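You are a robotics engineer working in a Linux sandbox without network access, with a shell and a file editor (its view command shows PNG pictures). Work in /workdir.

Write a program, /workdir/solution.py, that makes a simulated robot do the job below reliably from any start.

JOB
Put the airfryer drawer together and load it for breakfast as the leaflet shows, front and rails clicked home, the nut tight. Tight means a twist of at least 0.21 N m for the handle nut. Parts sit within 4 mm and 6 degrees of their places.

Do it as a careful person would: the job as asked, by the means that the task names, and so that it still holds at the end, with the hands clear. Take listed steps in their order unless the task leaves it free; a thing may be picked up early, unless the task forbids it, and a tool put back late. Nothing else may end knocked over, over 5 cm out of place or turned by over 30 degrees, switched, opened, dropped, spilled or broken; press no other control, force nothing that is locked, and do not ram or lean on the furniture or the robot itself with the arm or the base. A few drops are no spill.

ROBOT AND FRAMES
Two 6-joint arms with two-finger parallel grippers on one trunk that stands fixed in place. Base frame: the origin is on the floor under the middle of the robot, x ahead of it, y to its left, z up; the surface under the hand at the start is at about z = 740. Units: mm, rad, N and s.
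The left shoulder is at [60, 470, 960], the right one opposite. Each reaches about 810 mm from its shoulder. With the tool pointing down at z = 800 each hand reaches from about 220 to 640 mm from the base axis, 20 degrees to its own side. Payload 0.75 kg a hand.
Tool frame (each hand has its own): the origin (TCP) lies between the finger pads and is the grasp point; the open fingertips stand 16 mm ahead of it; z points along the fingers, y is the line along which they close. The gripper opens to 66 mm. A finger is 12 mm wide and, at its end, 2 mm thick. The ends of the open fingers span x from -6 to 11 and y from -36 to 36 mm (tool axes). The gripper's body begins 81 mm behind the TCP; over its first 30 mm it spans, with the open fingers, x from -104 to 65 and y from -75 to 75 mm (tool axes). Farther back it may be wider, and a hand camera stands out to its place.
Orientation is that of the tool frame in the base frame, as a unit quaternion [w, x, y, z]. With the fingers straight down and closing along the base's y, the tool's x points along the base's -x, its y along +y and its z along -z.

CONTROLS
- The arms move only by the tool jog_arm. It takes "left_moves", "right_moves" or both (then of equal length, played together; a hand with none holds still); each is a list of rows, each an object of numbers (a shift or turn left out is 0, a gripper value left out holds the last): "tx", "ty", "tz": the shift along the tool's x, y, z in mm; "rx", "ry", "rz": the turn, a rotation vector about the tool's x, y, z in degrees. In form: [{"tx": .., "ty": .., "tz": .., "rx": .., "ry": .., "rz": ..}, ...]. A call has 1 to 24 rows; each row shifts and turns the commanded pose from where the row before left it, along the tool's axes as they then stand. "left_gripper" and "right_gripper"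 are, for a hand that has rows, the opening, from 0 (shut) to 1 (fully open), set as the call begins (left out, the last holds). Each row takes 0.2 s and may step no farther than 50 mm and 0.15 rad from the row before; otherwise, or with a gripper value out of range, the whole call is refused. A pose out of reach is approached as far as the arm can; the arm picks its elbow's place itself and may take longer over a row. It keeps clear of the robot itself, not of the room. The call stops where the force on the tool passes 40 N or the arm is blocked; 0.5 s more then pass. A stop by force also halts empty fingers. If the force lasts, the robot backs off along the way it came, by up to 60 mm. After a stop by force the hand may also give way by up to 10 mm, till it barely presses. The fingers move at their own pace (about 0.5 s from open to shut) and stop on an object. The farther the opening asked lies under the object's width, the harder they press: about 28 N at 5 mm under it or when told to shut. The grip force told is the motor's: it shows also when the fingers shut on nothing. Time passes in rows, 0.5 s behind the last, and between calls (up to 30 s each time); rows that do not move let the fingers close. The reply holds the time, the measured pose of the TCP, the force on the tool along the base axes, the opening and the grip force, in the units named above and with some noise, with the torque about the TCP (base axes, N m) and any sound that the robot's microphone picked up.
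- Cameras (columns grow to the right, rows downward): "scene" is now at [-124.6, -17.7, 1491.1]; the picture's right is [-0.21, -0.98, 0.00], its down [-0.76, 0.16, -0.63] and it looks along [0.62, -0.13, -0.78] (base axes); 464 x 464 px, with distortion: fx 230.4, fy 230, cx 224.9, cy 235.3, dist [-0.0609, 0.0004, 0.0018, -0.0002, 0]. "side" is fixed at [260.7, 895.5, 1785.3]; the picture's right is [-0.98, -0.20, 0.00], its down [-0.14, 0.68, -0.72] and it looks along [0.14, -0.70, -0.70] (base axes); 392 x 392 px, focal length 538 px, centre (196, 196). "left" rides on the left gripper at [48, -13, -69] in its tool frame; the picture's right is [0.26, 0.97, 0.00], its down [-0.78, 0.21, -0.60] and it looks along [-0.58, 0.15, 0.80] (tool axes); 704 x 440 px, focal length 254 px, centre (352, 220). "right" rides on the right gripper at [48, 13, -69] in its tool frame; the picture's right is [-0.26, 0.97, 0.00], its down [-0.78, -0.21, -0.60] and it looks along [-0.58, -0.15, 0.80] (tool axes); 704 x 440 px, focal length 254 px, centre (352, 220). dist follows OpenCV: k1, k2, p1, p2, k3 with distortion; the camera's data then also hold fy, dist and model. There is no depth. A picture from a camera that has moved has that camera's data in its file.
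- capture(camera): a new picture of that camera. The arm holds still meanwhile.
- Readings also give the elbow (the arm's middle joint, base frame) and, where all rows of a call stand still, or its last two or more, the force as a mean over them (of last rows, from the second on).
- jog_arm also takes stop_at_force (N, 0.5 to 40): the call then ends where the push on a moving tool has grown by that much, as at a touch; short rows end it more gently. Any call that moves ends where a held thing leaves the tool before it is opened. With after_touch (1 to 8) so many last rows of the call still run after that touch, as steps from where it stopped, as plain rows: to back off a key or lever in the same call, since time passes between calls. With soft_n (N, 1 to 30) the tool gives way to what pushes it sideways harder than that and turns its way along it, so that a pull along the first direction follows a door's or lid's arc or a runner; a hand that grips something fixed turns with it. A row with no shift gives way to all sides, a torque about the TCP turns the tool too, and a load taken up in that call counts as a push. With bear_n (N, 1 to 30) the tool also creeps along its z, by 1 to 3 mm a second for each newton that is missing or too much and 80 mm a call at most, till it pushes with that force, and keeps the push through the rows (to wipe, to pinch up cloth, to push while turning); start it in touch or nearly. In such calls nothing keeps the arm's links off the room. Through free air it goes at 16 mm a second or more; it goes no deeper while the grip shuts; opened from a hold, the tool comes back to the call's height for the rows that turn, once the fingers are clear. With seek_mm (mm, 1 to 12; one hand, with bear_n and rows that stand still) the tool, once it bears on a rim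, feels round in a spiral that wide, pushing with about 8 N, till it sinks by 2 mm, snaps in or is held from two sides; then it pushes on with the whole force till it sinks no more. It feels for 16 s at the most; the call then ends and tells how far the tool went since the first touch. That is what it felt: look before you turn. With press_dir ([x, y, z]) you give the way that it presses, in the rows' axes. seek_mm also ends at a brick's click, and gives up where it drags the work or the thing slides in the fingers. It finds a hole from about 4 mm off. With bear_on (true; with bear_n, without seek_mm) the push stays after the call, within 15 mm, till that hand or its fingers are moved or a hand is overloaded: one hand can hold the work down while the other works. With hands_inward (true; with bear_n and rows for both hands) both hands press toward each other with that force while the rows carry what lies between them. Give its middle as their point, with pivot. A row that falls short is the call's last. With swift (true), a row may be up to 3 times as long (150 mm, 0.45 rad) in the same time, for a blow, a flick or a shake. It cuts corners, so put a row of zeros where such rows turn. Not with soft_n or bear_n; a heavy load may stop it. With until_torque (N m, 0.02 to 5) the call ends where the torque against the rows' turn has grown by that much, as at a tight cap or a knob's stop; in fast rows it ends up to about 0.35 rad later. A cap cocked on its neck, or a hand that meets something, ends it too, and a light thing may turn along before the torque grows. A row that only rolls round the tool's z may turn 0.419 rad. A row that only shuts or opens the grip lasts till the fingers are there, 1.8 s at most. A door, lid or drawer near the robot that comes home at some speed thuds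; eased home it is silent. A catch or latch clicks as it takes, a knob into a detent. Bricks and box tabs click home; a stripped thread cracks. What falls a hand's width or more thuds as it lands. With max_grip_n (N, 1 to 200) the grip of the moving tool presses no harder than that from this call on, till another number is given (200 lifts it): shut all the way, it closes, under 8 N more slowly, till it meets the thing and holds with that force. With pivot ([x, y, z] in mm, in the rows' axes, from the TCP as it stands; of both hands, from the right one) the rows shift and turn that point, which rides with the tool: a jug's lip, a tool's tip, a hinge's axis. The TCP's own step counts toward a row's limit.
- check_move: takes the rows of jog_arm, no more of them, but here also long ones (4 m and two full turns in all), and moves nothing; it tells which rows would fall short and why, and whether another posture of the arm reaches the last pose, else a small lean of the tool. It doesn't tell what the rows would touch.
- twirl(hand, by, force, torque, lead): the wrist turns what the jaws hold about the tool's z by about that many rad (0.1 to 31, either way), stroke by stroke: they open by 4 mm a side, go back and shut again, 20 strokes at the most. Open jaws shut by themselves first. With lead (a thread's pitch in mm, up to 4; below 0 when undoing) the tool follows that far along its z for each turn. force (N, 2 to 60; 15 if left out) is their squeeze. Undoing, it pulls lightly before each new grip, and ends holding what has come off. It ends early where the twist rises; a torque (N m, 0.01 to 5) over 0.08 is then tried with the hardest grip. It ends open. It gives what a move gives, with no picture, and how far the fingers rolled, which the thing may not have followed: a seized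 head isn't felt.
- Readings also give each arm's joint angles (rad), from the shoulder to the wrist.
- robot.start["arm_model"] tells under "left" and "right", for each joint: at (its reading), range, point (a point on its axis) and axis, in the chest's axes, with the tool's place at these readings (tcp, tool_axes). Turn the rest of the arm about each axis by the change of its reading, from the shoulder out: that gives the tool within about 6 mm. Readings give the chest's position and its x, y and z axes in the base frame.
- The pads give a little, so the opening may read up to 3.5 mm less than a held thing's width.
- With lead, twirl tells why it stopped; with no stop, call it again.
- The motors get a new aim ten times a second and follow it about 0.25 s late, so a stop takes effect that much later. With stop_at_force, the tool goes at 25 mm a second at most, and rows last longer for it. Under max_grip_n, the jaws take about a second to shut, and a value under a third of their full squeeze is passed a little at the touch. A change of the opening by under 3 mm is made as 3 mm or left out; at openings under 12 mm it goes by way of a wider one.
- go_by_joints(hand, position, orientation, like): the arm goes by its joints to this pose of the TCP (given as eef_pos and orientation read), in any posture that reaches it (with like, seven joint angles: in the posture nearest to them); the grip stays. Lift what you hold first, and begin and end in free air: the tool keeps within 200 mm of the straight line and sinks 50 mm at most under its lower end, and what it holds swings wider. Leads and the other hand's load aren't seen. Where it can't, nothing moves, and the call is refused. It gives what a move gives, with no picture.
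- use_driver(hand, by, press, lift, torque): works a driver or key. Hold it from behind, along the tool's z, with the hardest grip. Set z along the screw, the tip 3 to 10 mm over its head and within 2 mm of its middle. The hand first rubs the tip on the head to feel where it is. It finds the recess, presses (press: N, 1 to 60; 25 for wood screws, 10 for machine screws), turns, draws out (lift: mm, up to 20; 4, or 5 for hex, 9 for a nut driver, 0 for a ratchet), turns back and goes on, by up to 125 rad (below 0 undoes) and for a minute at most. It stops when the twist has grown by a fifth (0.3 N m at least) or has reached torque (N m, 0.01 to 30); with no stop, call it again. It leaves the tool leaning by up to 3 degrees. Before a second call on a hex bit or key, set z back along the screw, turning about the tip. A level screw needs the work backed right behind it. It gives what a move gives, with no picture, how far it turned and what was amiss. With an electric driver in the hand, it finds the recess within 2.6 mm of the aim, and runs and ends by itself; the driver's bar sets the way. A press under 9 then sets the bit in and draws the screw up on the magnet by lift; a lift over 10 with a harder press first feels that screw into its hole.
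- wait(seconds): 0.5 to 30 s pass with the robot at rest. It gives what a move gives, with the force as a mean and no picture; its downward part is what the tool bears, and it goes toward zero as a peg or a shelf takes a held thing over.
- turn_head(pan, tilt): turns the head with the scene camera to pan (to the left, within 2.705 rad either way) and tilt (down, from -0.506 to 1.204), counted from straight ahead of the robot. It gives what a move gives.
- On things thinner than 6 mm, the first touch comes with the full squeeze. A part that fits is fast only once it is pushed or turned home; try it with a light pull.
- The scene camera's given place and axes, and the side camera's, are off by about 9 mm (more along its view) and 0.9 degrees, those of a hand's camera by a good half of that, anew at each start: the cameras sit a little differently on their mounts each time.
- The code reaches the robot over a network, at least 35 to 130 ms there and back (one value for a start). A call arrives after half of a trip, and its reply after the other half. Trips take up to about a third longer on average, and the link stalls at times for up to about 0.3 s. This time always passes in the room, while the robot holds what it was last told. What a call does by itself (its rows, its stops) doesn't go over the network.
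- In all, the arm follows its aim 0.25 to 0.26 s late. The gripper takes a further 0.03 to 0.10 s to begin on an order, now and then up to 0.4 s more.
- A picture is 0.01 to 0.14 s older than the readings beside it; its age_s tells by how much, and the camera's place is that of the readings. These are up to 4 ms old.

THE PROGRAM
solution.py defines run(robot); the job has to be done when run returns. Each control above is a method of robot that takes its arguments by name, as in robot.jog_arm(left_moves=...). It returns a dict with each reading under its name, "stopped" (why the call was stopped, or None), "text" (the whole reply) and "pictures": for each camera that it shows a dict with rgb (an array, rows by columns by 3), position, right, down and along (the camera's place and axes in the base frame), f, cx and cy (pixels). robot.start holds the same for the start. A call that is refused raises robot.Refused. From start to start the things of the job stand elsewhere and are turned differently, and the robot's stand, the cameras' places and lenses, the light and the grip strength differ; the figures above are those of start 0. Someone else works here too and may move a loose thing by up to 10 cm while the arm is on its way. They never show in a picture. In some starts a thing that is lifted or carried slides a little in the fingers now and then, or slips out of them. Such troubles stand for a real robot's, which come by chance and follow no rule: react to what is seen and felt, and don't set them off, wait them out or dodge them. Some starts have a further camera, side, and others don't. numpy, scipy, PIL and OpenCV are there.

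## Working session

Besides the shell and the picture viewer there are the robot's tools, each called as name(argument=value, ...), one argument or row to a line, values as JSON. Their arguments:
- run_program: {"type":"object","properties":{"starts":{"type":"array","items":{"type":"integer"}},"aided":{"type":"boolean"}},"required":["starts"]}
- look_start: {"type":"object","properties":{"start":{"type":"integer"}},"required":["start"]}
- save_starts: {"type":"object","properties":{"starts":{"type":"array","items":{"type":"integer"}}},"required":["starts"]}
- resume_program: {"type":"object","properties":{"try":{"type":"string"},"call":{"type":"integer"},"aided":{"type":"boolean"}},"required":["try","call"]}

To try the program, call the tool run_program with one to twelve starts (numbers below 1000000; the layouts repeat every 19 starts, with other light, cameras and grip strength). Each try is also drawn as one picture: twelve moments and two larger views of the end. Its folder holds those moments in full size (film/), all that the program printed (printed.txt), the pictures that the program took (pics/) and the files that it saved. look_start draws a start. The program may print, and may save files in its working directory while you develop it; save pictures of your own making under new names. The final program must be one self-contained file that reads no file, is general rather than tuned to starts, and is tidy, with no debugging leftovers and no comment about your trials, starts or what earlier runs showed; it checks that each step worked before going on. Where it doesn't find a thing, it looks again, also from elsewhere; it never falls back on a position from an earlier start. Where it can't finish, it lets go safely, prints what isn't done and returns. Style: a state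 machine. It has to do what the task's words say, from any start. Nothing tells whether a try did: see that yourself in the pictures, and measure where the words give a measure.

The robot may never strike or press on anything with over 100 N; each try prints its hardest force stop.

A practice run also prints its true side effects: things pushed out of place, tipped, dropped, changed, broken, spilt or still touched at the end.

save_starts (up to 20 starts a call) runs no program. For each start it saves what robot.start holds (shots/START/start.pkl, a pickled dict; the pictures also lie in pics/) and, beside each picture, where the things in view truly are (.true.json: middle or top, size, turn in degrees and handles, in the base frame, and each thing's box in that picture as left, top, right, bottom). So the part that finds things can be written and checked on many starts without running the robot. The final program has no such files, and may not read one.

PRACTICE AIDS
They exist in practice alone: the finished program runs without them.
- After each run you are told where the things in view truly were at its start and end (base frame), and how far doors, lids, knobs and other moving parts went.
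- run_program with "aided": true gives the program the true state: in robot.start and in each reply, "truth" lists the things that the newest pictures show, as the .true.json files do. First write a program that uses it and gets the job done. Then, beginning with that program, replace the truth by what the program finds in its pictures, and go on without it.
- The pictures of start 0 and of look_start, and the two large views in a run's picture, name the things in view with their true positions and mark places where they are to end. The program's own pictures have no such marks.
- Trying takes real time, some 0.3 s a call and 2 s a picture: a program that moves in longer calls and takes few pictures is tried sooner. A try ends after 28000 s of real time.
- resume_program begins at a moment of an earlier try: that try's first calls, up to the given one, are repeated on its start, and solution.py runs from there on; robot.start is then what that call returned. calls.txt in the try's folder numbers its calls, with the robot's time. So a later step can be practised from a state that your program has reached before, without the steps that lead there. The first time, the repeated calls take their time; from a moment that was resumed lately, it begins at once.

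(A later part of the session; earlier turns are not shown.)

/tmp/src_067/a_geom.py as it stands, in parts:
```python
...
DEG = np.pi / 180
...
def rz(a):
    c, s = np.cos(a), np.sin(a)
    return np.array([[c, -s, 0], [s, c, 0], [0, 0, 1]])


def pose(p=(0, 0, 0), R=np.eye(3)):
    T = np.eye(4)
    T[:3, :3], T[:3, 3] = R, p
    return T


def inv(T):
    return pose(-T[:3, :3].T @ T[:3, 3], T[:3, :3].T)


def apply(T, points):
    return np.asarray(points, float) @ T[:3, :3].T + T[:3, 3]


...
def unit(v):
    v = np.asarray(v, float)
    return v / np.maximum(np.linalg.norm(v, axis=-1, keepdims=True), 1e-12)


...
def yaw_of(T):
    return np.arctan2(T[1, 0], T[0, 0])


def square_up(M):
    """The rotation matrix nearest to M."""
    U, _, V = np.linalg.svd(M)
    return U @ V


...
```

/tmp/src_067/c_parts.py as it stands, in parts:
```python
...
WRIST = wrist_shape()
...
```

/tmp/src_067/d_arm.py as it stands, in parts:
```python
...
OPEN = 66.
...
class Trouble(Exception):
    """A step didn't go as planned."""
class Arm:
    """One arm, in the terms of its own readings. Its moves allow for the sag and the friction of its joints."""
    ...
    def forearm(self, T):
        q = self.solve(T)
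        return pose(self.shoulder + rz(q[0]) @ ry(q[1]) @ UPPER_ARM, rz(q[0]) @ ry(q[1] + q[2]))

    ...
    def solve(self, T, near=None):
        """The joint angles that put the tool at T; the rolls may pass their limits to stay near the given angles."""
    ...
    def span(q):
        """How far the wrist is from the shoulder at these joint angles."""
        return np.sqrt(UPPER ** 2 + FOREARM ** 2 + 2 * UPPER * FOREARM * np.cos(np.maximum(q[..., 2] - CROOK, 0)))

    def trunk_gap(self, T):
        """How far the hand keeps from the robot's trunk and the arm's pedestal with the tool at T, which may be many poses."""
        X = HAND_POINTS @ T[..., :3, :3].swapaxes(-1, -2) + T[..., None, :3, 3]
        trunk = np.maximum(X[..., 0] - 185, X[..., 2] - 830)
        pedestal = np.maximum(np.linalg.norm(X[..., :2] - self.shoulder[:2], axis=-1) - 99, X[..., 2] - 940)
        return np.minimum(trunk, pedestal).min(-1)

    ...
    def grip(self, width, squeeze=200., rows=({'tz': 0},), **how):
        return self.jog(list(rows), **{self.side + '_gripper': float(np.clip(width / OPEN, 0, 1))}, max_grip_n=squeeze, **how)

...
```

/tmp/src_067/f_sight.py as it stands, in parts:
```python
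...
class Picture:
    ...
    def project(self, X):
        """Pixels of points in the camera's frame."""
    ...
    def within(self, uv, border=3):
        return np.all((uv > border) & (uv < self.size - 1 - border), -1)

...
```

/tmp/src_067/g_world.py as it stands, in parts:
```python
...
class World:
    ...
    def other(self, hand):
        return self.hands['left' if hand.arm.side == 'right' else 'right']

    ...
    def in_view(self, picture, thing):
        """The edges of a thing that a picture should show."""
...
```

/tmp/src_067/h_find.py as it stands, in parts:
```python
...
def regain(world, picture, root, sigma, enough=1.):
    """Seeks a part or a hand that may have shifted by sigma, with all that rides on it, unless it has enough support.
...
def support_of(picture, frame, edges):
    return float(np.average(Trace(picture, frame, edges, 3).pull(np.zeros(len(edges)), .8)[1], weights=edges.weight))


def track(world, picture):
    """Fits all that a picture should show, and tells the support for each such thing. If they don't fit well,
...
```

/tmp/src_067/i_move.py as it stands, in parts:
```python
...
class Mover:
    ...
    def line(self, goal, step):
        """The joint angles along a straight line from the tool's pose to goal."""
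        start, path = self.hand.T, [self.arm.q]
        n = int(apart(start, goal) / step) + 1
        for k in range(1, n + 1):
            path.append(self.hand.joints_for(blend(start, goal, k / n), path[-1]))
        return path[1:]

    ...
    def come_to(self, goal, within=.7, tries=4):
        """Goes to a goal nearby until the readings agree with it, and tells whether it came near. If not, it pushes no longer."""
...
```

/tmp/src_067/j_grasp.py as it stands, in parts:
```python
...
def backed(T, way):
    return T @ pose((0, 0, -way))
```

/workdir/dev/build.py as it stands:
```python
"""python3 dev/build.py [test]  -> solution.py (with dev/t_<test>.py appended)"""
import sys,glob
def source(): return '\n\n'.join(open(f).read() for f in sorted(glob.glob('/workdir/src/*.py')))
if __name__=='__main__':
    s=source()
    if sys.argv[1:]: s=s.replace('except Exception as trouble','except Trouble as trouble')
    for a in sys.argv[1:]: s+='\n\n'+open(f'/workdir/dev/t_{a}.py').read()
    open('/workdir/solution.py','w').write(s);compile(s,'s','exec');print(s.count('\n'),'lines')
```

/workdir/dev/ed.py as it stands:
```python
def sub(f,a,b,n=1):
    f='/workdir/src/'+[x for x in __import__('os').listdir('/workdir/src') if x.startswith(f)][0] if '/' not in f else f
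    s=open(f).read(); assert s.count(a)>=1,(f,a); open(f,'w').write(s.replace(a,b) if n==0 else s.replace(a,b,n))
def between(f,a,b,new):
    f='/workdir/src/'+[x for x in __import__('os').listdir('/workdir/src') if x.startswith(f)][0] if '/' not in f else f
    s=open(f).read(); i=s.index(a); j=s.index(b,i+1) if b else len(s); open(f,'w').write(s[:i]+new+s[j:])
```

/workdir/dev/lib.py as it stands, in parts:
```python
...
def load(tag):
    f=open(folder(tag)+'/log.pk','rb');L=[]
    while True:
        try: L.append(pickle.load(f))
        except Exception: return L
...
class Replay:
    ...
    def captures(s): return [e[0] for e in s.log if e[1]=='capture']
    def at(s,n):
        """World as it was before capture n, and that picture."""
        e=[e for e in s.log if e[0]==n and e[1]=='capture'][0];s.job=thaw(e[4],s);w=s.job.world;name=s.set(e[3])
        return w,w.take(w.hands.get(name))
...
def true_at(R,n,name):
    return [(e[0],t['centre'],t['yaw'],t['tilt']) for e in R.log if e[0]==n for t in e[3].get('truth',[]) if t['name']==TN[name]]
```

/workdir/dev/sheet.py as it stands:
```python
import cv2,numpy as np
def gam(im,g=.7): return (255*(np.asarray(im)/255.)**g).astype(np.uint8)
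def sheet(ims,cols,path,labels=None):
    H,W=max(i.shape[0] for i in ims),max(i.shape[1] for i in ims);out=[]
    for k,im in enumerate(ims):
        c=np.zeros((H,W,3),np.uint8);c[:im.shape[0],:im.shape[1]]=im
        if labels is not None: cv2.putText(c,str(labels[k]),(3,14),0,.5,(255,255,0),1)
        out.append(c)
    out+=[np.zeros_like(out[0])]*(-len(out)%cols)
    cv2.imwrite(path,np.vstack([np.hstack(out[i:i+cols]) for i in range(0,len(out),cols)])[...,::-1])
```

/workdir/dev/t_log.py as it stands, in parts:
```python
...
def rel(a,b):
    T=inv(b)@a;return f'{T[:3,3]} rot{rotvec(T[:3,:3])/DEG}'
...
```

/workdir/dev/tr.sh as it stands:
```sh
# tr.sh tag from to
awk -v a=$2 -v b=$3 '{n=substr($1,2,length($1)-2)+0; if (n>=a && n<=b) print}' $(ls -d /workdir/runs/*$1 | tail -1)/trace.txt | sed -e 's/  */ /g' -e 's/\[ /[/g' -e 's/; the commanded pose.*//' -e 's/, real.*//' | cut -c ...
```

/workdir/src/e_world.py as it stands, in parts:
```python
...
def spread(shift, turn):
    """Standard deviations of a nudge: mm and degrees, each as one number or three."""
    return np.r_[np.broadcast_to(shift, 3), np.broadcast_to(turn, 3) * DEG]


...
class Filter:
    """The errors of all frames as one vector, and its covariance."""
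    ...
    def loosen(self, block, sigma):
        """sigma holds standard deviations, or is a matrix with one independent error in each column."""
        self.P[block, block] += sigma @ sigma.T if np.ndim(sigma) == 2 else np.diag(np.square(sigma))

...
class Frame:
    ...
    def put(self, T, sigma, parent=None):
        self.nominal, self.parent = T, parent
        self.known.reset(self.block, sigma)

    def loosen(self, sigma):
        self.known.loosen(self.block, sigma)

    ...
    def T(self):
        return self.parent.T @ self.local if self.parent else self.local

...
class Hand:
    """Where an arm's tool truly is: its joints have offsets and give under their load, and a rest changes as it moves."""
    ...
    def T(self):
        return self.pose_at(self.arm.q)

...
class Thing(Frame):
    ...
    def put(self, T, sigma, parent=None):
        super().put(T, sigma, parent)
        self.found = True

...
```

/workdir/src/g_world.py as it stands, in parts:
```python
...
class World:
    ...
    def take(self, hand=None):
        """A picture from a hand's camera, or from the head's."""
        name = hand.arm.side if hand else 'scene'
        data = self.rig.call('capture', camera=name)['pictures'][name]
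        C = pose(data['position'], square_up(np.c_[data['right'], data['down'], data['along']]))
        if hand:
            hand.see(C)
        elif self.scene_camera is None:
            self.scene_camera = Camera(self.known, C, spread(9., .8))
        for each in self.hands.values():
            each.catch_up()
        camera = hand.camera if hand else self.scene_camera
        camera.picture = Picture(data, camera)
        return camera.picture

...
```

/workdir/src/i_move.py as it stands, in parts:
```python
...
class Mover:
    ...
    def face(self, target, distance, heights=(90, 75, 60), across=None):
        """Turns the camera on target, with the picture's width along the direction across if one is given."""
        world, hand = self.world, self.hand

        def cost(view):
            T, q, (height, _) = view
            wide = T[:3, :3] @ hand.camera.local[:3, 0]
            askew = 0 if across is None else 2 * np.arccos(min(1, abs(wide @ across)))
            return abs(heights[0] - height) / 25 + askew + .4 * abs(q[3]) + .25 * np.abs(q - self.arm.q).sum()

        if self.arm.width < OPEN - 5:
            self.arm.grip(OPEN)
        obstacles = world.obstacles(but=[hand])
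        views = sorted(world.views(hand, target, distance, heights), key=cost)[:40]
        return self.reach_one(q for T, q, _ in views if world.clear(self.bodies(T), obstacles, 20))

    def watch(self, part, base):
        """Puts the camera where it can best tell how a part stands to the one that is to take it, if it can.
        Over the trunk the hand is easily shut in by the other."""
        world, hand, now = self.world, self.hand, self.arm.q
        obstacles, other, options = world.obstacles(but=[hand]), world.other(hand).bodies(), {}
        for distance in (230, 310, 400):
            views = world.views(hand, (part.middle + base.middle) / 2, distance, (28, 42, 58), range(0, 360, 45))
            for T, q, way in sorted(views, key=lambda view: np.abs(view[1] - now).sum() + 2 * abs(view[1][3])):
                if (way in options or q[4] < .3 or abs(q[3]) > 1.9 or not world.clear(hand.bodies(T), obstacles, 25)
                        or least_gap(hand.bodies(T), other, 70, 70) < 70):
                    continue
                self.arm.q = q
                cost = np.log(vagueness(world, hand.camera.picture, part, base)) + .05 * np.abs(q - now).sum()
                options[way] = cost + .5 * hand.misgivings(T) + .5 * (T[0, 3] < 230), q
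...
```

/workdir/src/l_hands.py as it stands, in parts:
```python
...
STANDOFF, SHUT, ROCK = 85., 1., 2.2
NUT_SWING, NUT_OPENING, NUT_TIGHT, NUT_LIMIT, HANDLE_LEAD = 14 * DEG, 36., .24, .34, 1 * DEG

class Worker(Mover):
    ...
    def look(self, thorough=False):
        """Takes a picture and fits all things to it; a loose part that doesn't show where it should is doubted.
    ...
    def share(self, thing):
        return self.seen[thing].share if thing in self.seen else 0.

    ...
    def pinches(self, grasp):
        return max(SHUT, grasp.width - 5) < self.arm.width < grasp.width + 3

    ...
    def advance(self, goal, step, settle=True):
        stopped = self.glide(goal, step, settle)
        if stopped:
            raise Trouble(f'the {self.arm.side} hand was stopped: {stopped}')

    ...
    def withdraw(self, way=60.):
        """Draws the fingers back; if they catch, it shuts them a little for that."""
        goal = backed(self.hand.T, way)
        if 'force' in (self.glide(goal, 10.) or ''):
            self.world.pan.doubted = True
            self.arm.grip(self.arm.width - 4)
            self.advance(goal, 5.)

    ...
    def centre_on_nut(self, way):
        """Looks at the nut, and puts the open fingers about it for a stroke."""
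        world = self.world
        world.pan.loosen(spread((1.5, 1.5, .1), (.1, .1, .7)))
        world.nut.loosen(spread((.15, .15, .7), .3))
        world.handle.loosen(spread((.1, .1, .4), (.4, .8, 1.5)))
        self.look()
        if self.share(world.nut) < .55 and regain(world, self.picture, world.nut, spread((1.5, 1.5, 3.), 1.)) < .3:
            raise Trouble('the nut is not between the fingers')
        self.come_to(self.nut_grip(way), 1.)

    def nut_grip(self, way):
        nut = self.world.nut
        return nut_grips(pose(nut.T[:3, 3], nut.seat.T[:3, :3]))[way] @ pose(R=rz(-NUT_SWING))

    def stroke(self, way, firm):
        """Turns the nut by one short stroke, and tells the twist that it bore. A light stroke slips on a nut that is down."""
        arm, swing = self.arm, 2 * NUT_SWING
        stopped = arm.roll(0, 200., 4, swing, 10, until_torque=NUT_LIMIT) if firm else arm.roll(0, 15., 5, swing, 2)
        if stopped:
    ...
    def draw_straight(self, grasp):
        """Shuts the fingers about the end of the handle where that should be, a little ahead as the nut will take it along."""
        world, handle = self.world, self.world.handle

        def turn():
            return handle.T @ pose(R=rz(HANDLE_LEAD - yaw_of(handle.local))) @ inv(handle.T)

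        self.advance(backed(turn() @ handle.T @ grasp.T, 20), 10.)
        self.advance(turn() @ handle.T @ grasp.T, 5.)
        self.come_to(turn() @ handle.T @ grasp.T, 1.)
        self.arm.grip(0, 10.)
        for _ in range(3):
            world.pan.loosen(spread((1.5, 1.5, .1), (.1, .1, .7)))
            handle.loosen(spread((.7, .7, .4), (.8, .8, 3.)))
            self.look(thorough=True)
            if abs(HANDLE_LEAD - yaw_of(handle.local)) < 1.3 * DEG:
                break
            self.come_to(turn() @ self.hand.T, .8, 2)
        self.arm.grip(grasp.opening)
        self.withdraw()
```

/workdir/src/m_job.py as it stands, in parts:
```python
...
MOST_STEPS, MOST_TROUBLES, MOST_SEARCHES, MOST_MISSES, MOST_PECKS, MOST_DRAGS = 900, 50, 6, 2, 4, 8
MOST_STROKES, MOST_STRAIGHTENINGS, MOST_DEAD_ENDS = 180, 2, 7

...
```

```bash
cd /workdir/dev; export OMP_NUM_THREADS=1 OPENBLAS_NUM_THREADS=1 PYTHONPATH=.:$PYTHONPATH; python3 - <<'E'
from ed import *
sub('l_',"""            raise Trouble('the nut is not between the fingers')
        self.come_to(self.nut_grip(way), 1.)
""","""            raise Trouble('the nut is not between the fingers')
        if world.handle in self.seen and self.share(world.handle) < .55:
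            self.refit_handle()
        self.come_to(self.nut_grip(way), 1.)

    def refit_handle(self):
        \"\"\"Fits the handle to the last picture afresh, as it may have swung about its stud.\"\"\"
        handle = self.world.handle
        handle.put(handle.seat.local @ pose(R=rz(yaw_of(handle.local))), spread(.5, 1.), self.world.front)
        regain(self.world, self.picture, handle, spread((.1, .1, .7), (.5, 2.5, 6.)))
""")
between('l_',"        self.advance(backed(turn() @ handle.T @ grasp.T, 20), 10.)",None,'''        self.arm.grip(OPEN)
        self.advance(backed(turn() @ handle.T @ grasp.T, 20), 10.)
        self.advance(turn() @ handle.T @ grasp.T, 5.)
        if not self.come_to(turn() @ handle.T @ grasp.T, 1.):
            raise Trouble('the fingers are held up beside the handle')
        self.arm.grip(0, 10.)
        for _ in range(3 * self.pinches(grasp)):
            world.pan.loosen(spread((1.5, 1.5, .1), (.1, .1, .7)))
            handle.loosen(spread((.7, .7, .4), (.8, .8, 3.)))
            self.look(thorough=True)
            if abs(HANDLE_LEAD - yaw_of(handle.local)) < 1.3 * DEG:
                break
            self.come_to(turn() @ self.hand.T, .8, 2)
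        self.arm.grip(OPEN)
        self.withdraw(STANDOFF)
        self.look(thorough=True)
        self.refit_handle()
''')
sub('m_',"MOST_STROKES, MOST_STRAIGHTENINGS, MOST_DEAD_ENDS = 180, 2, 7","MOST_STROKES, MOST_STRAIGHTENINGS, MOST_DEAD_ENDS = 180, 3, 7")
E
cat > tmp.py <<'E'
from lib import *
R=Replay('068_start1012')
for n in (300,340,400,470,532,554,601,623,642,700):
    n=max(c for c in R.captures() if c<=n);w,p=R.at(n);seen=track(w,p);h=w.handle
    k=[x for x in R.job.workers.values() if x.hand.camera is p.camera][0];k.picture=p
    a=(rel(h.T,h.seat.T),seen[h].share);t=time.time();k.refit_handle();t=time.time()-t
    print(n,a[0],f'{a[1]:.2f} ->',rel(h.T,h.seat.T),f'{support_of(p,h,w.in_view(p,h)):.2f} {t:.2f}s',[x[2] for x in true_at(R,n,'handle')],[x[2] for x in true_at(R,n,'pan')])
E
python3 tmp.py
```

```text
287 [-1.33 -0.02  2.24] rot[ 0.27  5.67 -0.54] 0.78 -> [-0.16 -0.28 -0.07] rot[0.54 1.5  0.22] 0.78 0.53s [177.0] [177.0]
328 [-1.14  0.41  2.26] rot[ 0.49  5.07 -0.48] 0.79 -> [-0.4   0.37  0.7 ] rot[ 0.75  2.46 -0.19] 0.79 0.50s [176.0] [177.0]
398 [-1.04  0.81  2.23] rot[ 0.76  4.96 -0.65] 0.79 -> [-0.32  0.6   0.57] rot[ 0.65  2.35 -0.33] 0.78 0.50s [175.0] [175.0]
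459 [-0.75  0.98  2.27] rot[ 0.5   3.58 -3.23] 0.77 -> [-0.2   0.68  1.18] rot[ 0.26  1.68 -2.85] 0.78 0.51s [171.0] [174.0]
532 [0.19 0.97 1.32] rot[ 0.19 -0.14 -6.84] 0.80 -> [0.21 0.38 0.36] rot[-0.96 -0.63 -6.68] 0.81 0.50s [166.0] [172.0]
554 [-0.79  2.03  1.24] rot[ 0.09  3.28 -0.02] 0.32 -> [0.49 0.73 0.94] rot[ 0.38 -0.79 -6.49] 0.81 0.45s [168.0] [175.0]
601 [0.27 0.93 1.32] rot[ 0.25 -0.13 -6.69] 0.81 -> [0.21 0.46 0.31] rot[-1.02 -0.55 -6.71] 0.82 0.51s [168.0] [174.0]
623 [-1.86  3.84  0.2 ] rot[-3.68  3.89  1.93] 0.23 -> [0.97 0.72 1.03] rot[ 0.32 -0.63 -9.07] 0.79 0.27s [164.0] [173.0]
642 [-1.88  3.86  0.18] rot[-3.71  3.9   1.94] 0.23 -> [0.52 0.4  0.87] rot[-1.    0.09 -9.48] 0.76 0.24s [164.0] [173.0]
700 [-1.86  3.85  0.2 ] rot[-3.72  3.9   1.94] 0.23 -> [0.97 0.42 0.61] rot[-0.43 -1.24 -9.19] 0.77 0.24s [163.0] [173.0]
```

```bash
cd /workdir/dev; cat resume.txt; cp stop.txt stop0.txt; echo "068_start1012 510" > resume.txt; echo "job.world.nut_tight or job.troubles>=5" > stop.txt; ls ../runs/068_start1012/state_510.pk; python3 build.py log; sed -n 509,512p ../runs/068_start1012/calls.txt
```

```text
056_start426 183
../runs/068_start1012/state_510.pk
3237 lines
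509 975.1 s jog_arm
510 976.6 s jog_arm
511 976.7 s capture
512 979.3 s jog_arm
```

resume_program(
  try="068_start1012",
  call=510,
  aided=true,
)

```text
start 1012: the program ran to its end; ended at 1240 s after 144 calls; force stops 0; side effects: none; picture: runs/069_start1012/film.png
truly, at the start (base frame, mm): fryer pan middle [538.0, -15.0, 789.0], turned 178.0 degrees; drawer handle middle [437.0, -258.0, 757.0], turned -4.0 degrees; crisper plate middle [570.0, 361.0, 769.0], turned -29.0 degrees; teal egg mould middle [466.0, 156.0, 768.0], turned -66.0 degrees; orange egg mould middle [325.0, 323.0, 768.0], turned 121.0 degrees; orange egg mould middle [401.0, 306.0, 768.0], turned -91.0 degrees; teal egg mould middle [402.0, 386.0, 768.0], turned -91.0 degrees; sausage spit middle [476.0, -304.0, 763.0], turned -91.0 degrees; sausage spit middle [475.0, -344.0, 763.0], turned -91.0 degrees; sausage spit middle [475.0, -384.0, 763.0], turned -91.0 degrees; sausage spit middle [474.0, -424.0, 763.0], turned -91.0 degrees; drawer front middle [541.0, -204.0, 790.0], turned -91.0 degrees; handle nut middle [330.0, -175.0, 755.0], turned 89.0 degrees; notched rail middle [408.0, 1.0, 761.0], turned -91.0 degrees; notched rail middle [343.0, 5.0, 753.0], turned -90.0 degrees; white kitchen board middle [482.0, -20.0, 755.0], turned -91.0 degrees
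truly, at the end (base frame, mm): fryer pan middle [414.0, 3.0, 789.0], turned 170.0 degrees; drawer handle middle [260.0, 27.0, 812.0], turned 172.0 degrees; crisper plate middle [571.0, 362.0, 769.0], turned -29.0 degrees; teal egg mould middle [467.0, 155.0, 768.0], turned -66.0 degrees; orange egg mould middle [325.0, 323.0, 768.0], turned 121.0 degrees; orange egg mould middle [401.0, 306.0, 768.0], turned -91.0 degrees; teal egg mould middle [402.0, 386.0, 768.0], turned -91.0 degrees; sausage spit middle [476.0, -304.0, 763.0], turned -91.0 degrees; sausage spit middle [475.0, -344.0, 763.0], turned -91.0 degrees; sausage spit middle [475.0, -384.0, 763.0], turned -91.0 degrees; sausage spit middle [475.0, -424.0, 763.0], turned -91.0 degrees; drawer front middle [306.0, 21.0, 800.0], turned 170.0 degrees; handle nut middle [295.0, 23.0, 829.0], turned -60.0 degrees; notched rail middle [543.0, 222.0, 761.0], turned -22.0 degrees; notched rail middle [332.0, -353.0, 761.0], turned 90.0 degrees; white kitchen board middle [483.0, -20.0, 755.0], turned -91.0 degrees
JUDGE 14/14 seen, worst 424.8 handle[-1  3  0]y2t0 plate[ -81 -381   -8]y-19t4 mould[ -59 -123   -4]y0t0 mould[ 200 -264   -4]y0t0 mould[ 122 -260   -4]y0t0
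calls 654 clock 1240 real 139 cpu 18 troubles 0
```

```bash
cd /workdir/dev; sh tr.sh 069_start1012 500 700 170 | grep -v jog_arm
```

```text
[510] == slacken (0 s
[511] look l board:0.86/31 pan:0.81/36 front:0.83/91 nut:0.80/43 handle:0.77/77 
[516] look l board:0.86/31 pan:0.82/36 front:0.83/91 nut:0.80/43 handle:0.76/78 
[520] look l board:0.86/31 pan:0.79/36 front:0.84/90 nut:0.80/43 handle:0.77/75 
[527] == straighten (1014 s
[530] look l board:0.86/26 pan:0.83/37 front:0.84/61 mould:0.78/26 handle:0.81/62 
[535] look l front:0.79/43 nut:0.84/30 handle:0.80/89 
[538] look l board:0.86/32 pan:0.81/47 front:0.82/97 mould:0.81/26 handle:0.81/61 
[538] == reach_nut (1032 s
[541] look l board:0.86/39 pan:0.83/39 front:0.82/116 nut:0.83/31 handle:0.79/53 
[566] firm 0.34 height -5.2 handle 1.9
[569] firm 0.27 height -5.1 handle 1.7
[576] firm 0.37 height -5.2 handle 1.8
[585] firm 0.34 height -5.2 handle 1.7
[592] firm 0.34 height -5.2 handle 1.7
[597] firm 0.34 height -5.2 handle 1.8
[605] firm 0.34 height -5.1 handle 1.8
[611] firm 0.34 height -5.1 handle 1.8
[617] firm 0.34 height -5.0 handle 1.8
[622] firm 0.34 height -4.9 handle 1.8
[628] firm 0.34 height -5.0 handle 1.8
[635] firm 0.34 height -4.8 handle 1.8
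[640] firm 0.34 height -4.9 handle 1.8
[647] firm 0.34 height -5.0 handle 1.7
[652] firm 0.34 height -4.9 handle 1.8
[654] JUDGE 14/14 seen, worst 424.8 handle[-1 3 0]y2t0 plate[-81 -381 -8]y-19t4 mould[-59 -123 -4]y0t0 mould[200 -264 -4]y0t0 mould[122 -260 -4]y0t0
```

```bash
cd /workdir/dev; export OMP_NUM_THREADS=1 OPENBLAS_NUM_THREADS=1 PYTHONPATH=.:$PYTHONPATH; python3 - <<'E'
from ed import *
sub('l_',"NUT_SWING, NUT_OPENING, NUT_TIGHT, NUT_LIMIT, HANDLE_LEAD = 14 * DEG, 36., .24, .34, 1 * DEG","NUT_SWING, NUT_OPENING, NUT_TIGHT, NUT_LIMIT = 14 * DEG, 36., .24, .34")
sub('l_',"where that should be, a little ahead as the nut will take it along.","where that should be, and sees how it stands then.")
sub('l_',"rz(HANDLE_LEAD - yaw_of(handle.local))","rz(-yaw_of(handle.local))")
sub('l_',"abs(HANDLE_LEAD - yaw_of(handle.local)) < 1.3 * DEG","abs(yaw_of(handle.local)) < 1.5 * DEG")
E
cp stop0.txt stop.txt; cat stop.txt; cat pics.py; ls ../runs/067_start1018/pics | grep -E "^10[3-6].*json"; grep -n -B6 -A3 "go_by_joints" ../runs/067_start1018/calls.txt | sed -n '/^9[5-9][0-9]/,$p' | head -0
```

```text
job.troubles>=9 or spy.n>2200
"""pics.py tag from to [step] [cols] : contact sheet of the program's own pictures"""
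import sys,glob,os,cv2,numpy as np
d=sorted(glob.glob(f'/workdir/runs/*{sys.argv[1]}'))[-1];a,b=int(sys.argv[2]),int(sys.argv[3]);st=int(sys.argv[4]) if len(sys.argv)>4 else 1;c=int(sys.argv[5]) if len(sys.argv)>5 else 4
fs=sorted(((int(os.path.basename(f).split('_')[0]),f) for f in glob.glob(d+'/pics/*.png')));fs=[f for f in fs if a<=f[0]<=b][::st]
W=1500//c;H=W*440//704;ims=[]
for n,f in fs:
    im=(255*(cv2.resize(cv2.imread(f),(W,H),interpolation=cv2.INTER_AREA)/255.)**.7).astype(np.uint8);cv2.putText(im,os.path.basename(f)[:-4],(3,14),0,.5,(0,255,255),1);ims.append(im)
ims+=[np.zeros_like(ims[0])]*(-len(ims)%c)
cv2.imwrite('/workdir/view/s.png',np.vstack([np.hstack(ims[i:i+c]) for i in range(0,len(ims),c)]));print([n for n,_ in fs])
1030_right.json
1031_left.json
1034_left.json
1035_right.json
1040_right.json
1045_right.json
104_right.json
1051_right.json
1053_right.json
1059_right.json
1063_right.json
1067_left.json
1069_left.json
```

```bash
cd /workdir/dev; export OMP_NUM_THREADS=1 OPENBLAS_NUM_THREADS=1 PYTHONPATH=.:$PYTHONPATH; cat > tmp.py <<'E'
from lib import *
import types
arm=Arm(None,'right');h=Hand(Filter(),types.SimpleNamespace(q=None,sign=1))
for n in (1040,1045,1051,1053,1059):
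    d=json.load(open(f'/workdir/runs/067_start1018/pics/{n}_right.json'));d=d.get('camera',d)
    C=pose(d['position'],square_up(np.c_[d['right'],d['down'],d['along']]));T=C@inv(h.mount);q=arm.solve(T)
    print(n,T[:3,3],'z',T[:3,2],'x',T[:3,0],'q',q,'span',arm.span(q),'trunk',[round(float(arm.trunk_gap(backed(T,-k)))) for k in (0,60,85)],'q@60',arm.solve(backed(T,-60)))
    F=arm.forearm(backed(T,-60));print('    elbow',F[:3,3],'wrist',apply(F,(0,0,300)))
E
python3 tmp.py; python3 pics.py 067_start1018 1035 1059 1 2
```

```text
1040 [ 356.39 -213.08  827.3 ] z [ 0.08 -0.68 -0.73] x [ 0.05 -0.73  0.68] q [ 0.95  0.71  1.49 -0.48  1.55 -0.54] span 482.69198150293767 trunk [84, 89, 91] q@60 [ 0.89  0.73  1.64 -0.52  1.38 -0.5 ]
    elbow [ 213.68 -280.64 1144.58] wrist [ 345.45 -118.27  929.46]
1045 [ 352.16 -209.66  828.91] z [ 0.09 -0.68 -0.73] x [ 0.05 -0.73  0.68] q [ 0.97  0.7   1.5  -0.48  1.55 -0.53] span 481.34862307668214 trunk [79, 85, 87] q@60 [ 0.9   0.72  1.65 -0.52  1.38 -0.49]
    elbow [ 210.03 -279.23 1146.14] wrist [ 339.23 -114.95  930.92]
1051 [ 348.01 -206.94  824.89] z [ 0.09 -0.8  -0.59] x [-0.03  0.59 -0.81] q [ 1.    0.82  1.38 -0.54  1.73  2.64] span 502.1634144913204 trunk [78, 84, 86] q@60 [ 0.94  0.81  1.57 -0.58  1.55  2.69]
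    elbow [ 212.59 -262.02 1124.33] wrist [335.22 -94.87 907.48]
1053 [ 353.2  -253.83  790.14] z [ 0.1  -0.79 -0.6 ] x [-0.04  0.6  -0.8 ] q [ 0.94  0.8   1.58 -0.58  1.54  2.69] span 466.40893925118473 trunk [83, 88, 91] q@60 [ 0.86  0.82  1.72 -0.64  1.38  2.74]
    elbow [ 228.87 -272.56 1121.39] wrist [ 339.58 -143.13  874.42]
1059 [ 352.57 -275.06  802.65] z [ 0.09 -0.79 -0.6 ] x [-0.05  0.6  -0.8 ] q [ 0.91  0.73  1.67 -0.59  1.52  2.67] span 449.2940787307263 trunk [82, 87, 89] q@60 [ 0.83  0.76  1.8  -0.67  1.36  2.72]
    elbow [ 228.37 -285.89 1136.92] wrist [ 339.89 -163.94  886.54]
[1035, 1040, 1045, 1051, 1053, 1059]
```

View /workdir/view/s.png

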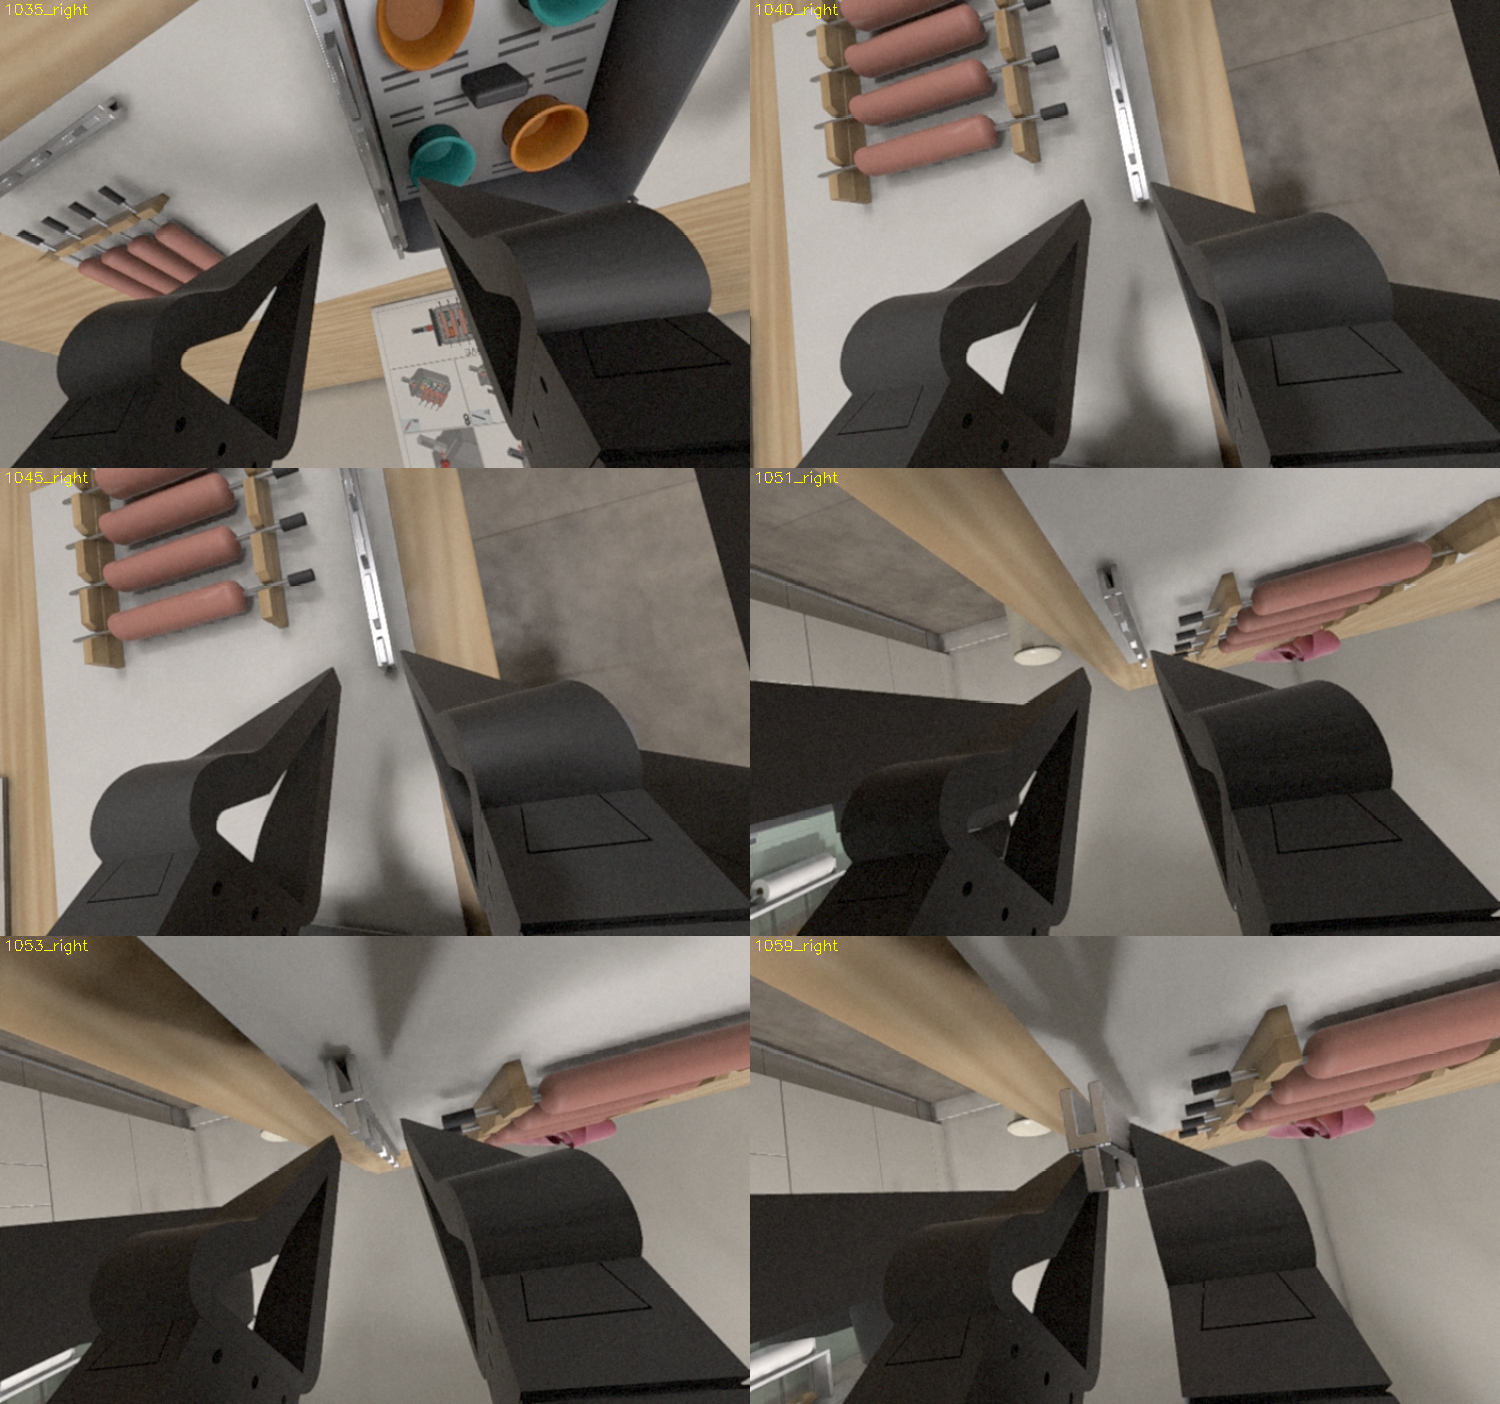

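```bash
cd /workdir/dev; export OMP_NUM_THREADS=1 OPENBLAS_NUM_THREADS=1 PYTHONPATH=.:$PYTHONPATH; cat > tmp.py <<'E'
from lib import *
R=Replay('068_start1018');ims=[];lab=[];c=[]
for n in R.captures()[::2]:
    e=[e for e in R.log if e[0]==n and e[1]=='capture'][0]
    if 'scene' in e[3]['pictures'] or n<40: continue
    w,p=R.at(n);me=p.camera.parent;o=w.other(me);X=apply(inv(p.camera.T)@o.T,np.array([(0,0,-90),(0,0,-230),(-100,0,-150)]))
    if X[:,2].min()>60 and p.within(p.project(X)).all():
        side=abs(unit(p.camera.T[:3,3]-apply(o.T,(0,0,-150)))@o.T[:3,1]);c.append((side,n))
print(sorted(c)[::-1][:12])
for s,n in sorted(c)[::-1][:12:2]:
    w,p=R.at(n);o=w.other(p.camera.parent);im=gam(p.rgb,.5).copy();C=inv(p.camera.T)
    for cs in WRIST.corners:
        X=apply(C@o.T,cs);uv=p.project(X)
        for i in range(8):
            for j in range(i):
                if (np.abs(cs[i]-cs[j])>1e-6).sum()==1: cv2.line(im,tuple(uv[i].astype(int)),tuple(uv[j].astype(int)),(0,255,0),1)
    ims.append(im);lab.append(n)
sheet(ims,2,'/workdir/view/s.png',lab)
E
python3 tmp.py
```

```text
[(np.float64(0.9414908011627409), 669), (np.float64(0.936974502032254), 664), (np.float64(0.9293203513604804), 659), (np.float64(0.9206402188779441), 654), (np.float64(0.91362875205821), 684), (np.float64(0.07883769404259995), 1104), (np.float64(0.04084315216171194), 946)]
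```

View /workdir/view/s.png

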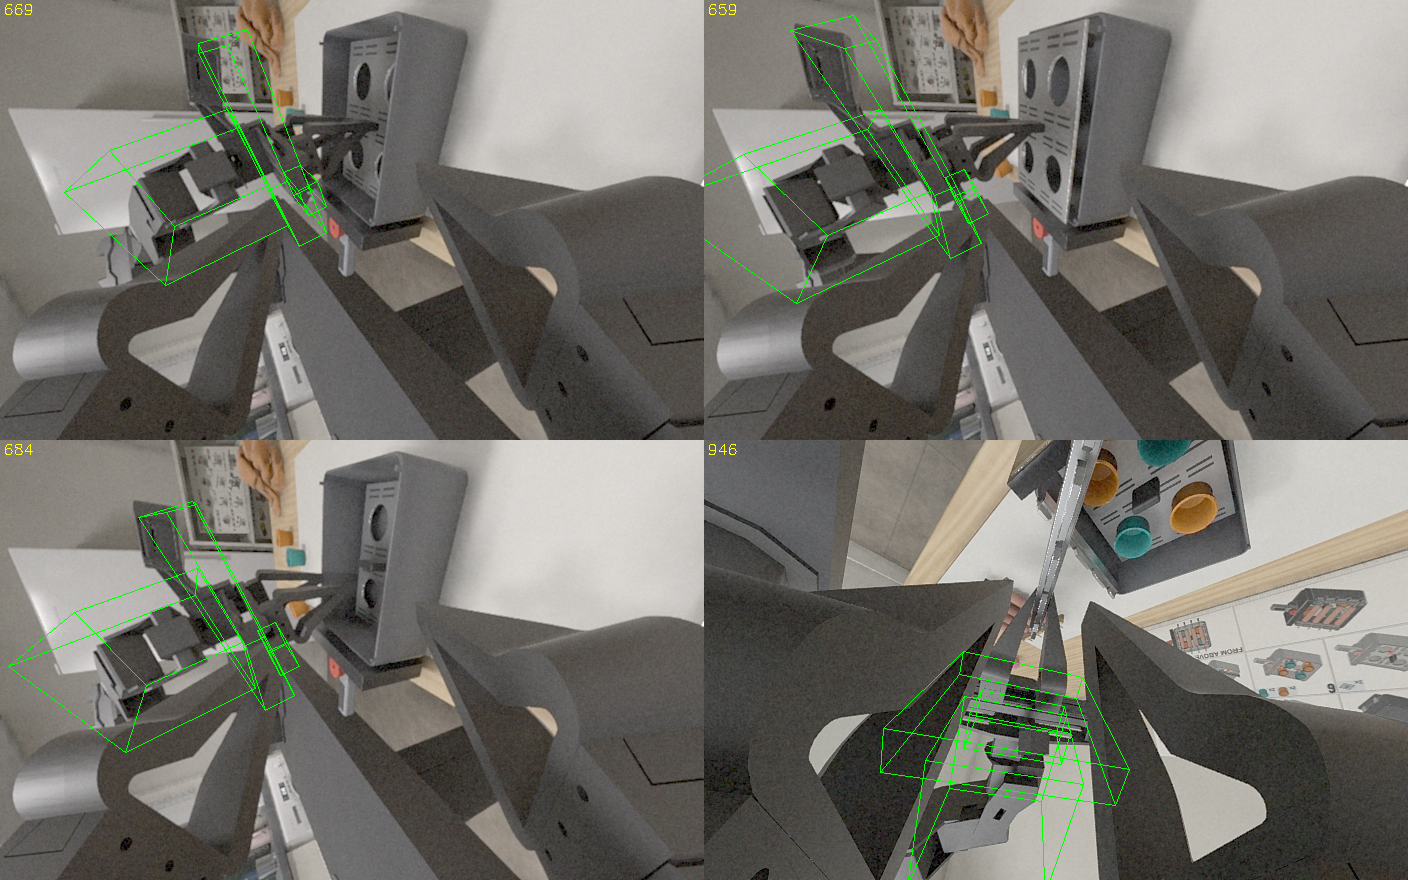

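```bash
cd /workdir/dev; export OMP_NUM_THREADS=1 OPENBLAS_NUM_THREADS=1 PYTHONPATH=.:$PYTHONPATH; cat > tmp2.py <<'E'
from lib import *
ims=[];lab=[]
def rect(tag,n,plane):
    R=Replay(tag) if isinstance(tag,str) else tag;w,p=R.at(n);o=w.other(p.camera.parent);s=2.2
    a,b=np.meshgrid(np.arange(-170,90,1/s),np.arange(-260,30,1/s))
    X=np.stack([a,0*a,b],-1) if plane=='y' else np.stack([0*a-100,a+40,b],-1)
    uv=p.project(apply(inv(p.camera.T)@o.T,X.reshape(-1,3))).reshape(*a.shape,2).astype(np.float32)
    im=cv2.remap(gam(p.rgb,.5),uv[...,0],uv[...,1],cv2.INTER_CUBIC)
    for x in range(-160,90,20): cv2.line(im,(int((x+170)*s),0),(int((x+170)*s),999),(0,160,0),1);cv2.putText(im,str(x+40*(plane!='y')),(int((x+170)*s)+1,10),0,.35,(255,255,0))
    for z in range(-240,30,20): cv2.line(im,(0,int((z+260)*s)),(999,int((z+260)*s)),(0,160,0),1);cv2.putText(im,str(z),(0,int((z+260)*s)-2),0,.35,(255,255,0))
    print(n,apply(inv(o.T),p.camera.T[:3,3]))
    return im
R=Replay('068_start1018')
sheet([rect(R,669,'y'),rect(R,684,'y')],2,'/workdir/view/s.png',[669,684])
E
python3 tmp2.py
```

```text
669 [ -93.4  -277.29 -116.38]
684 [-100.18 -277.71  -77.65]
```

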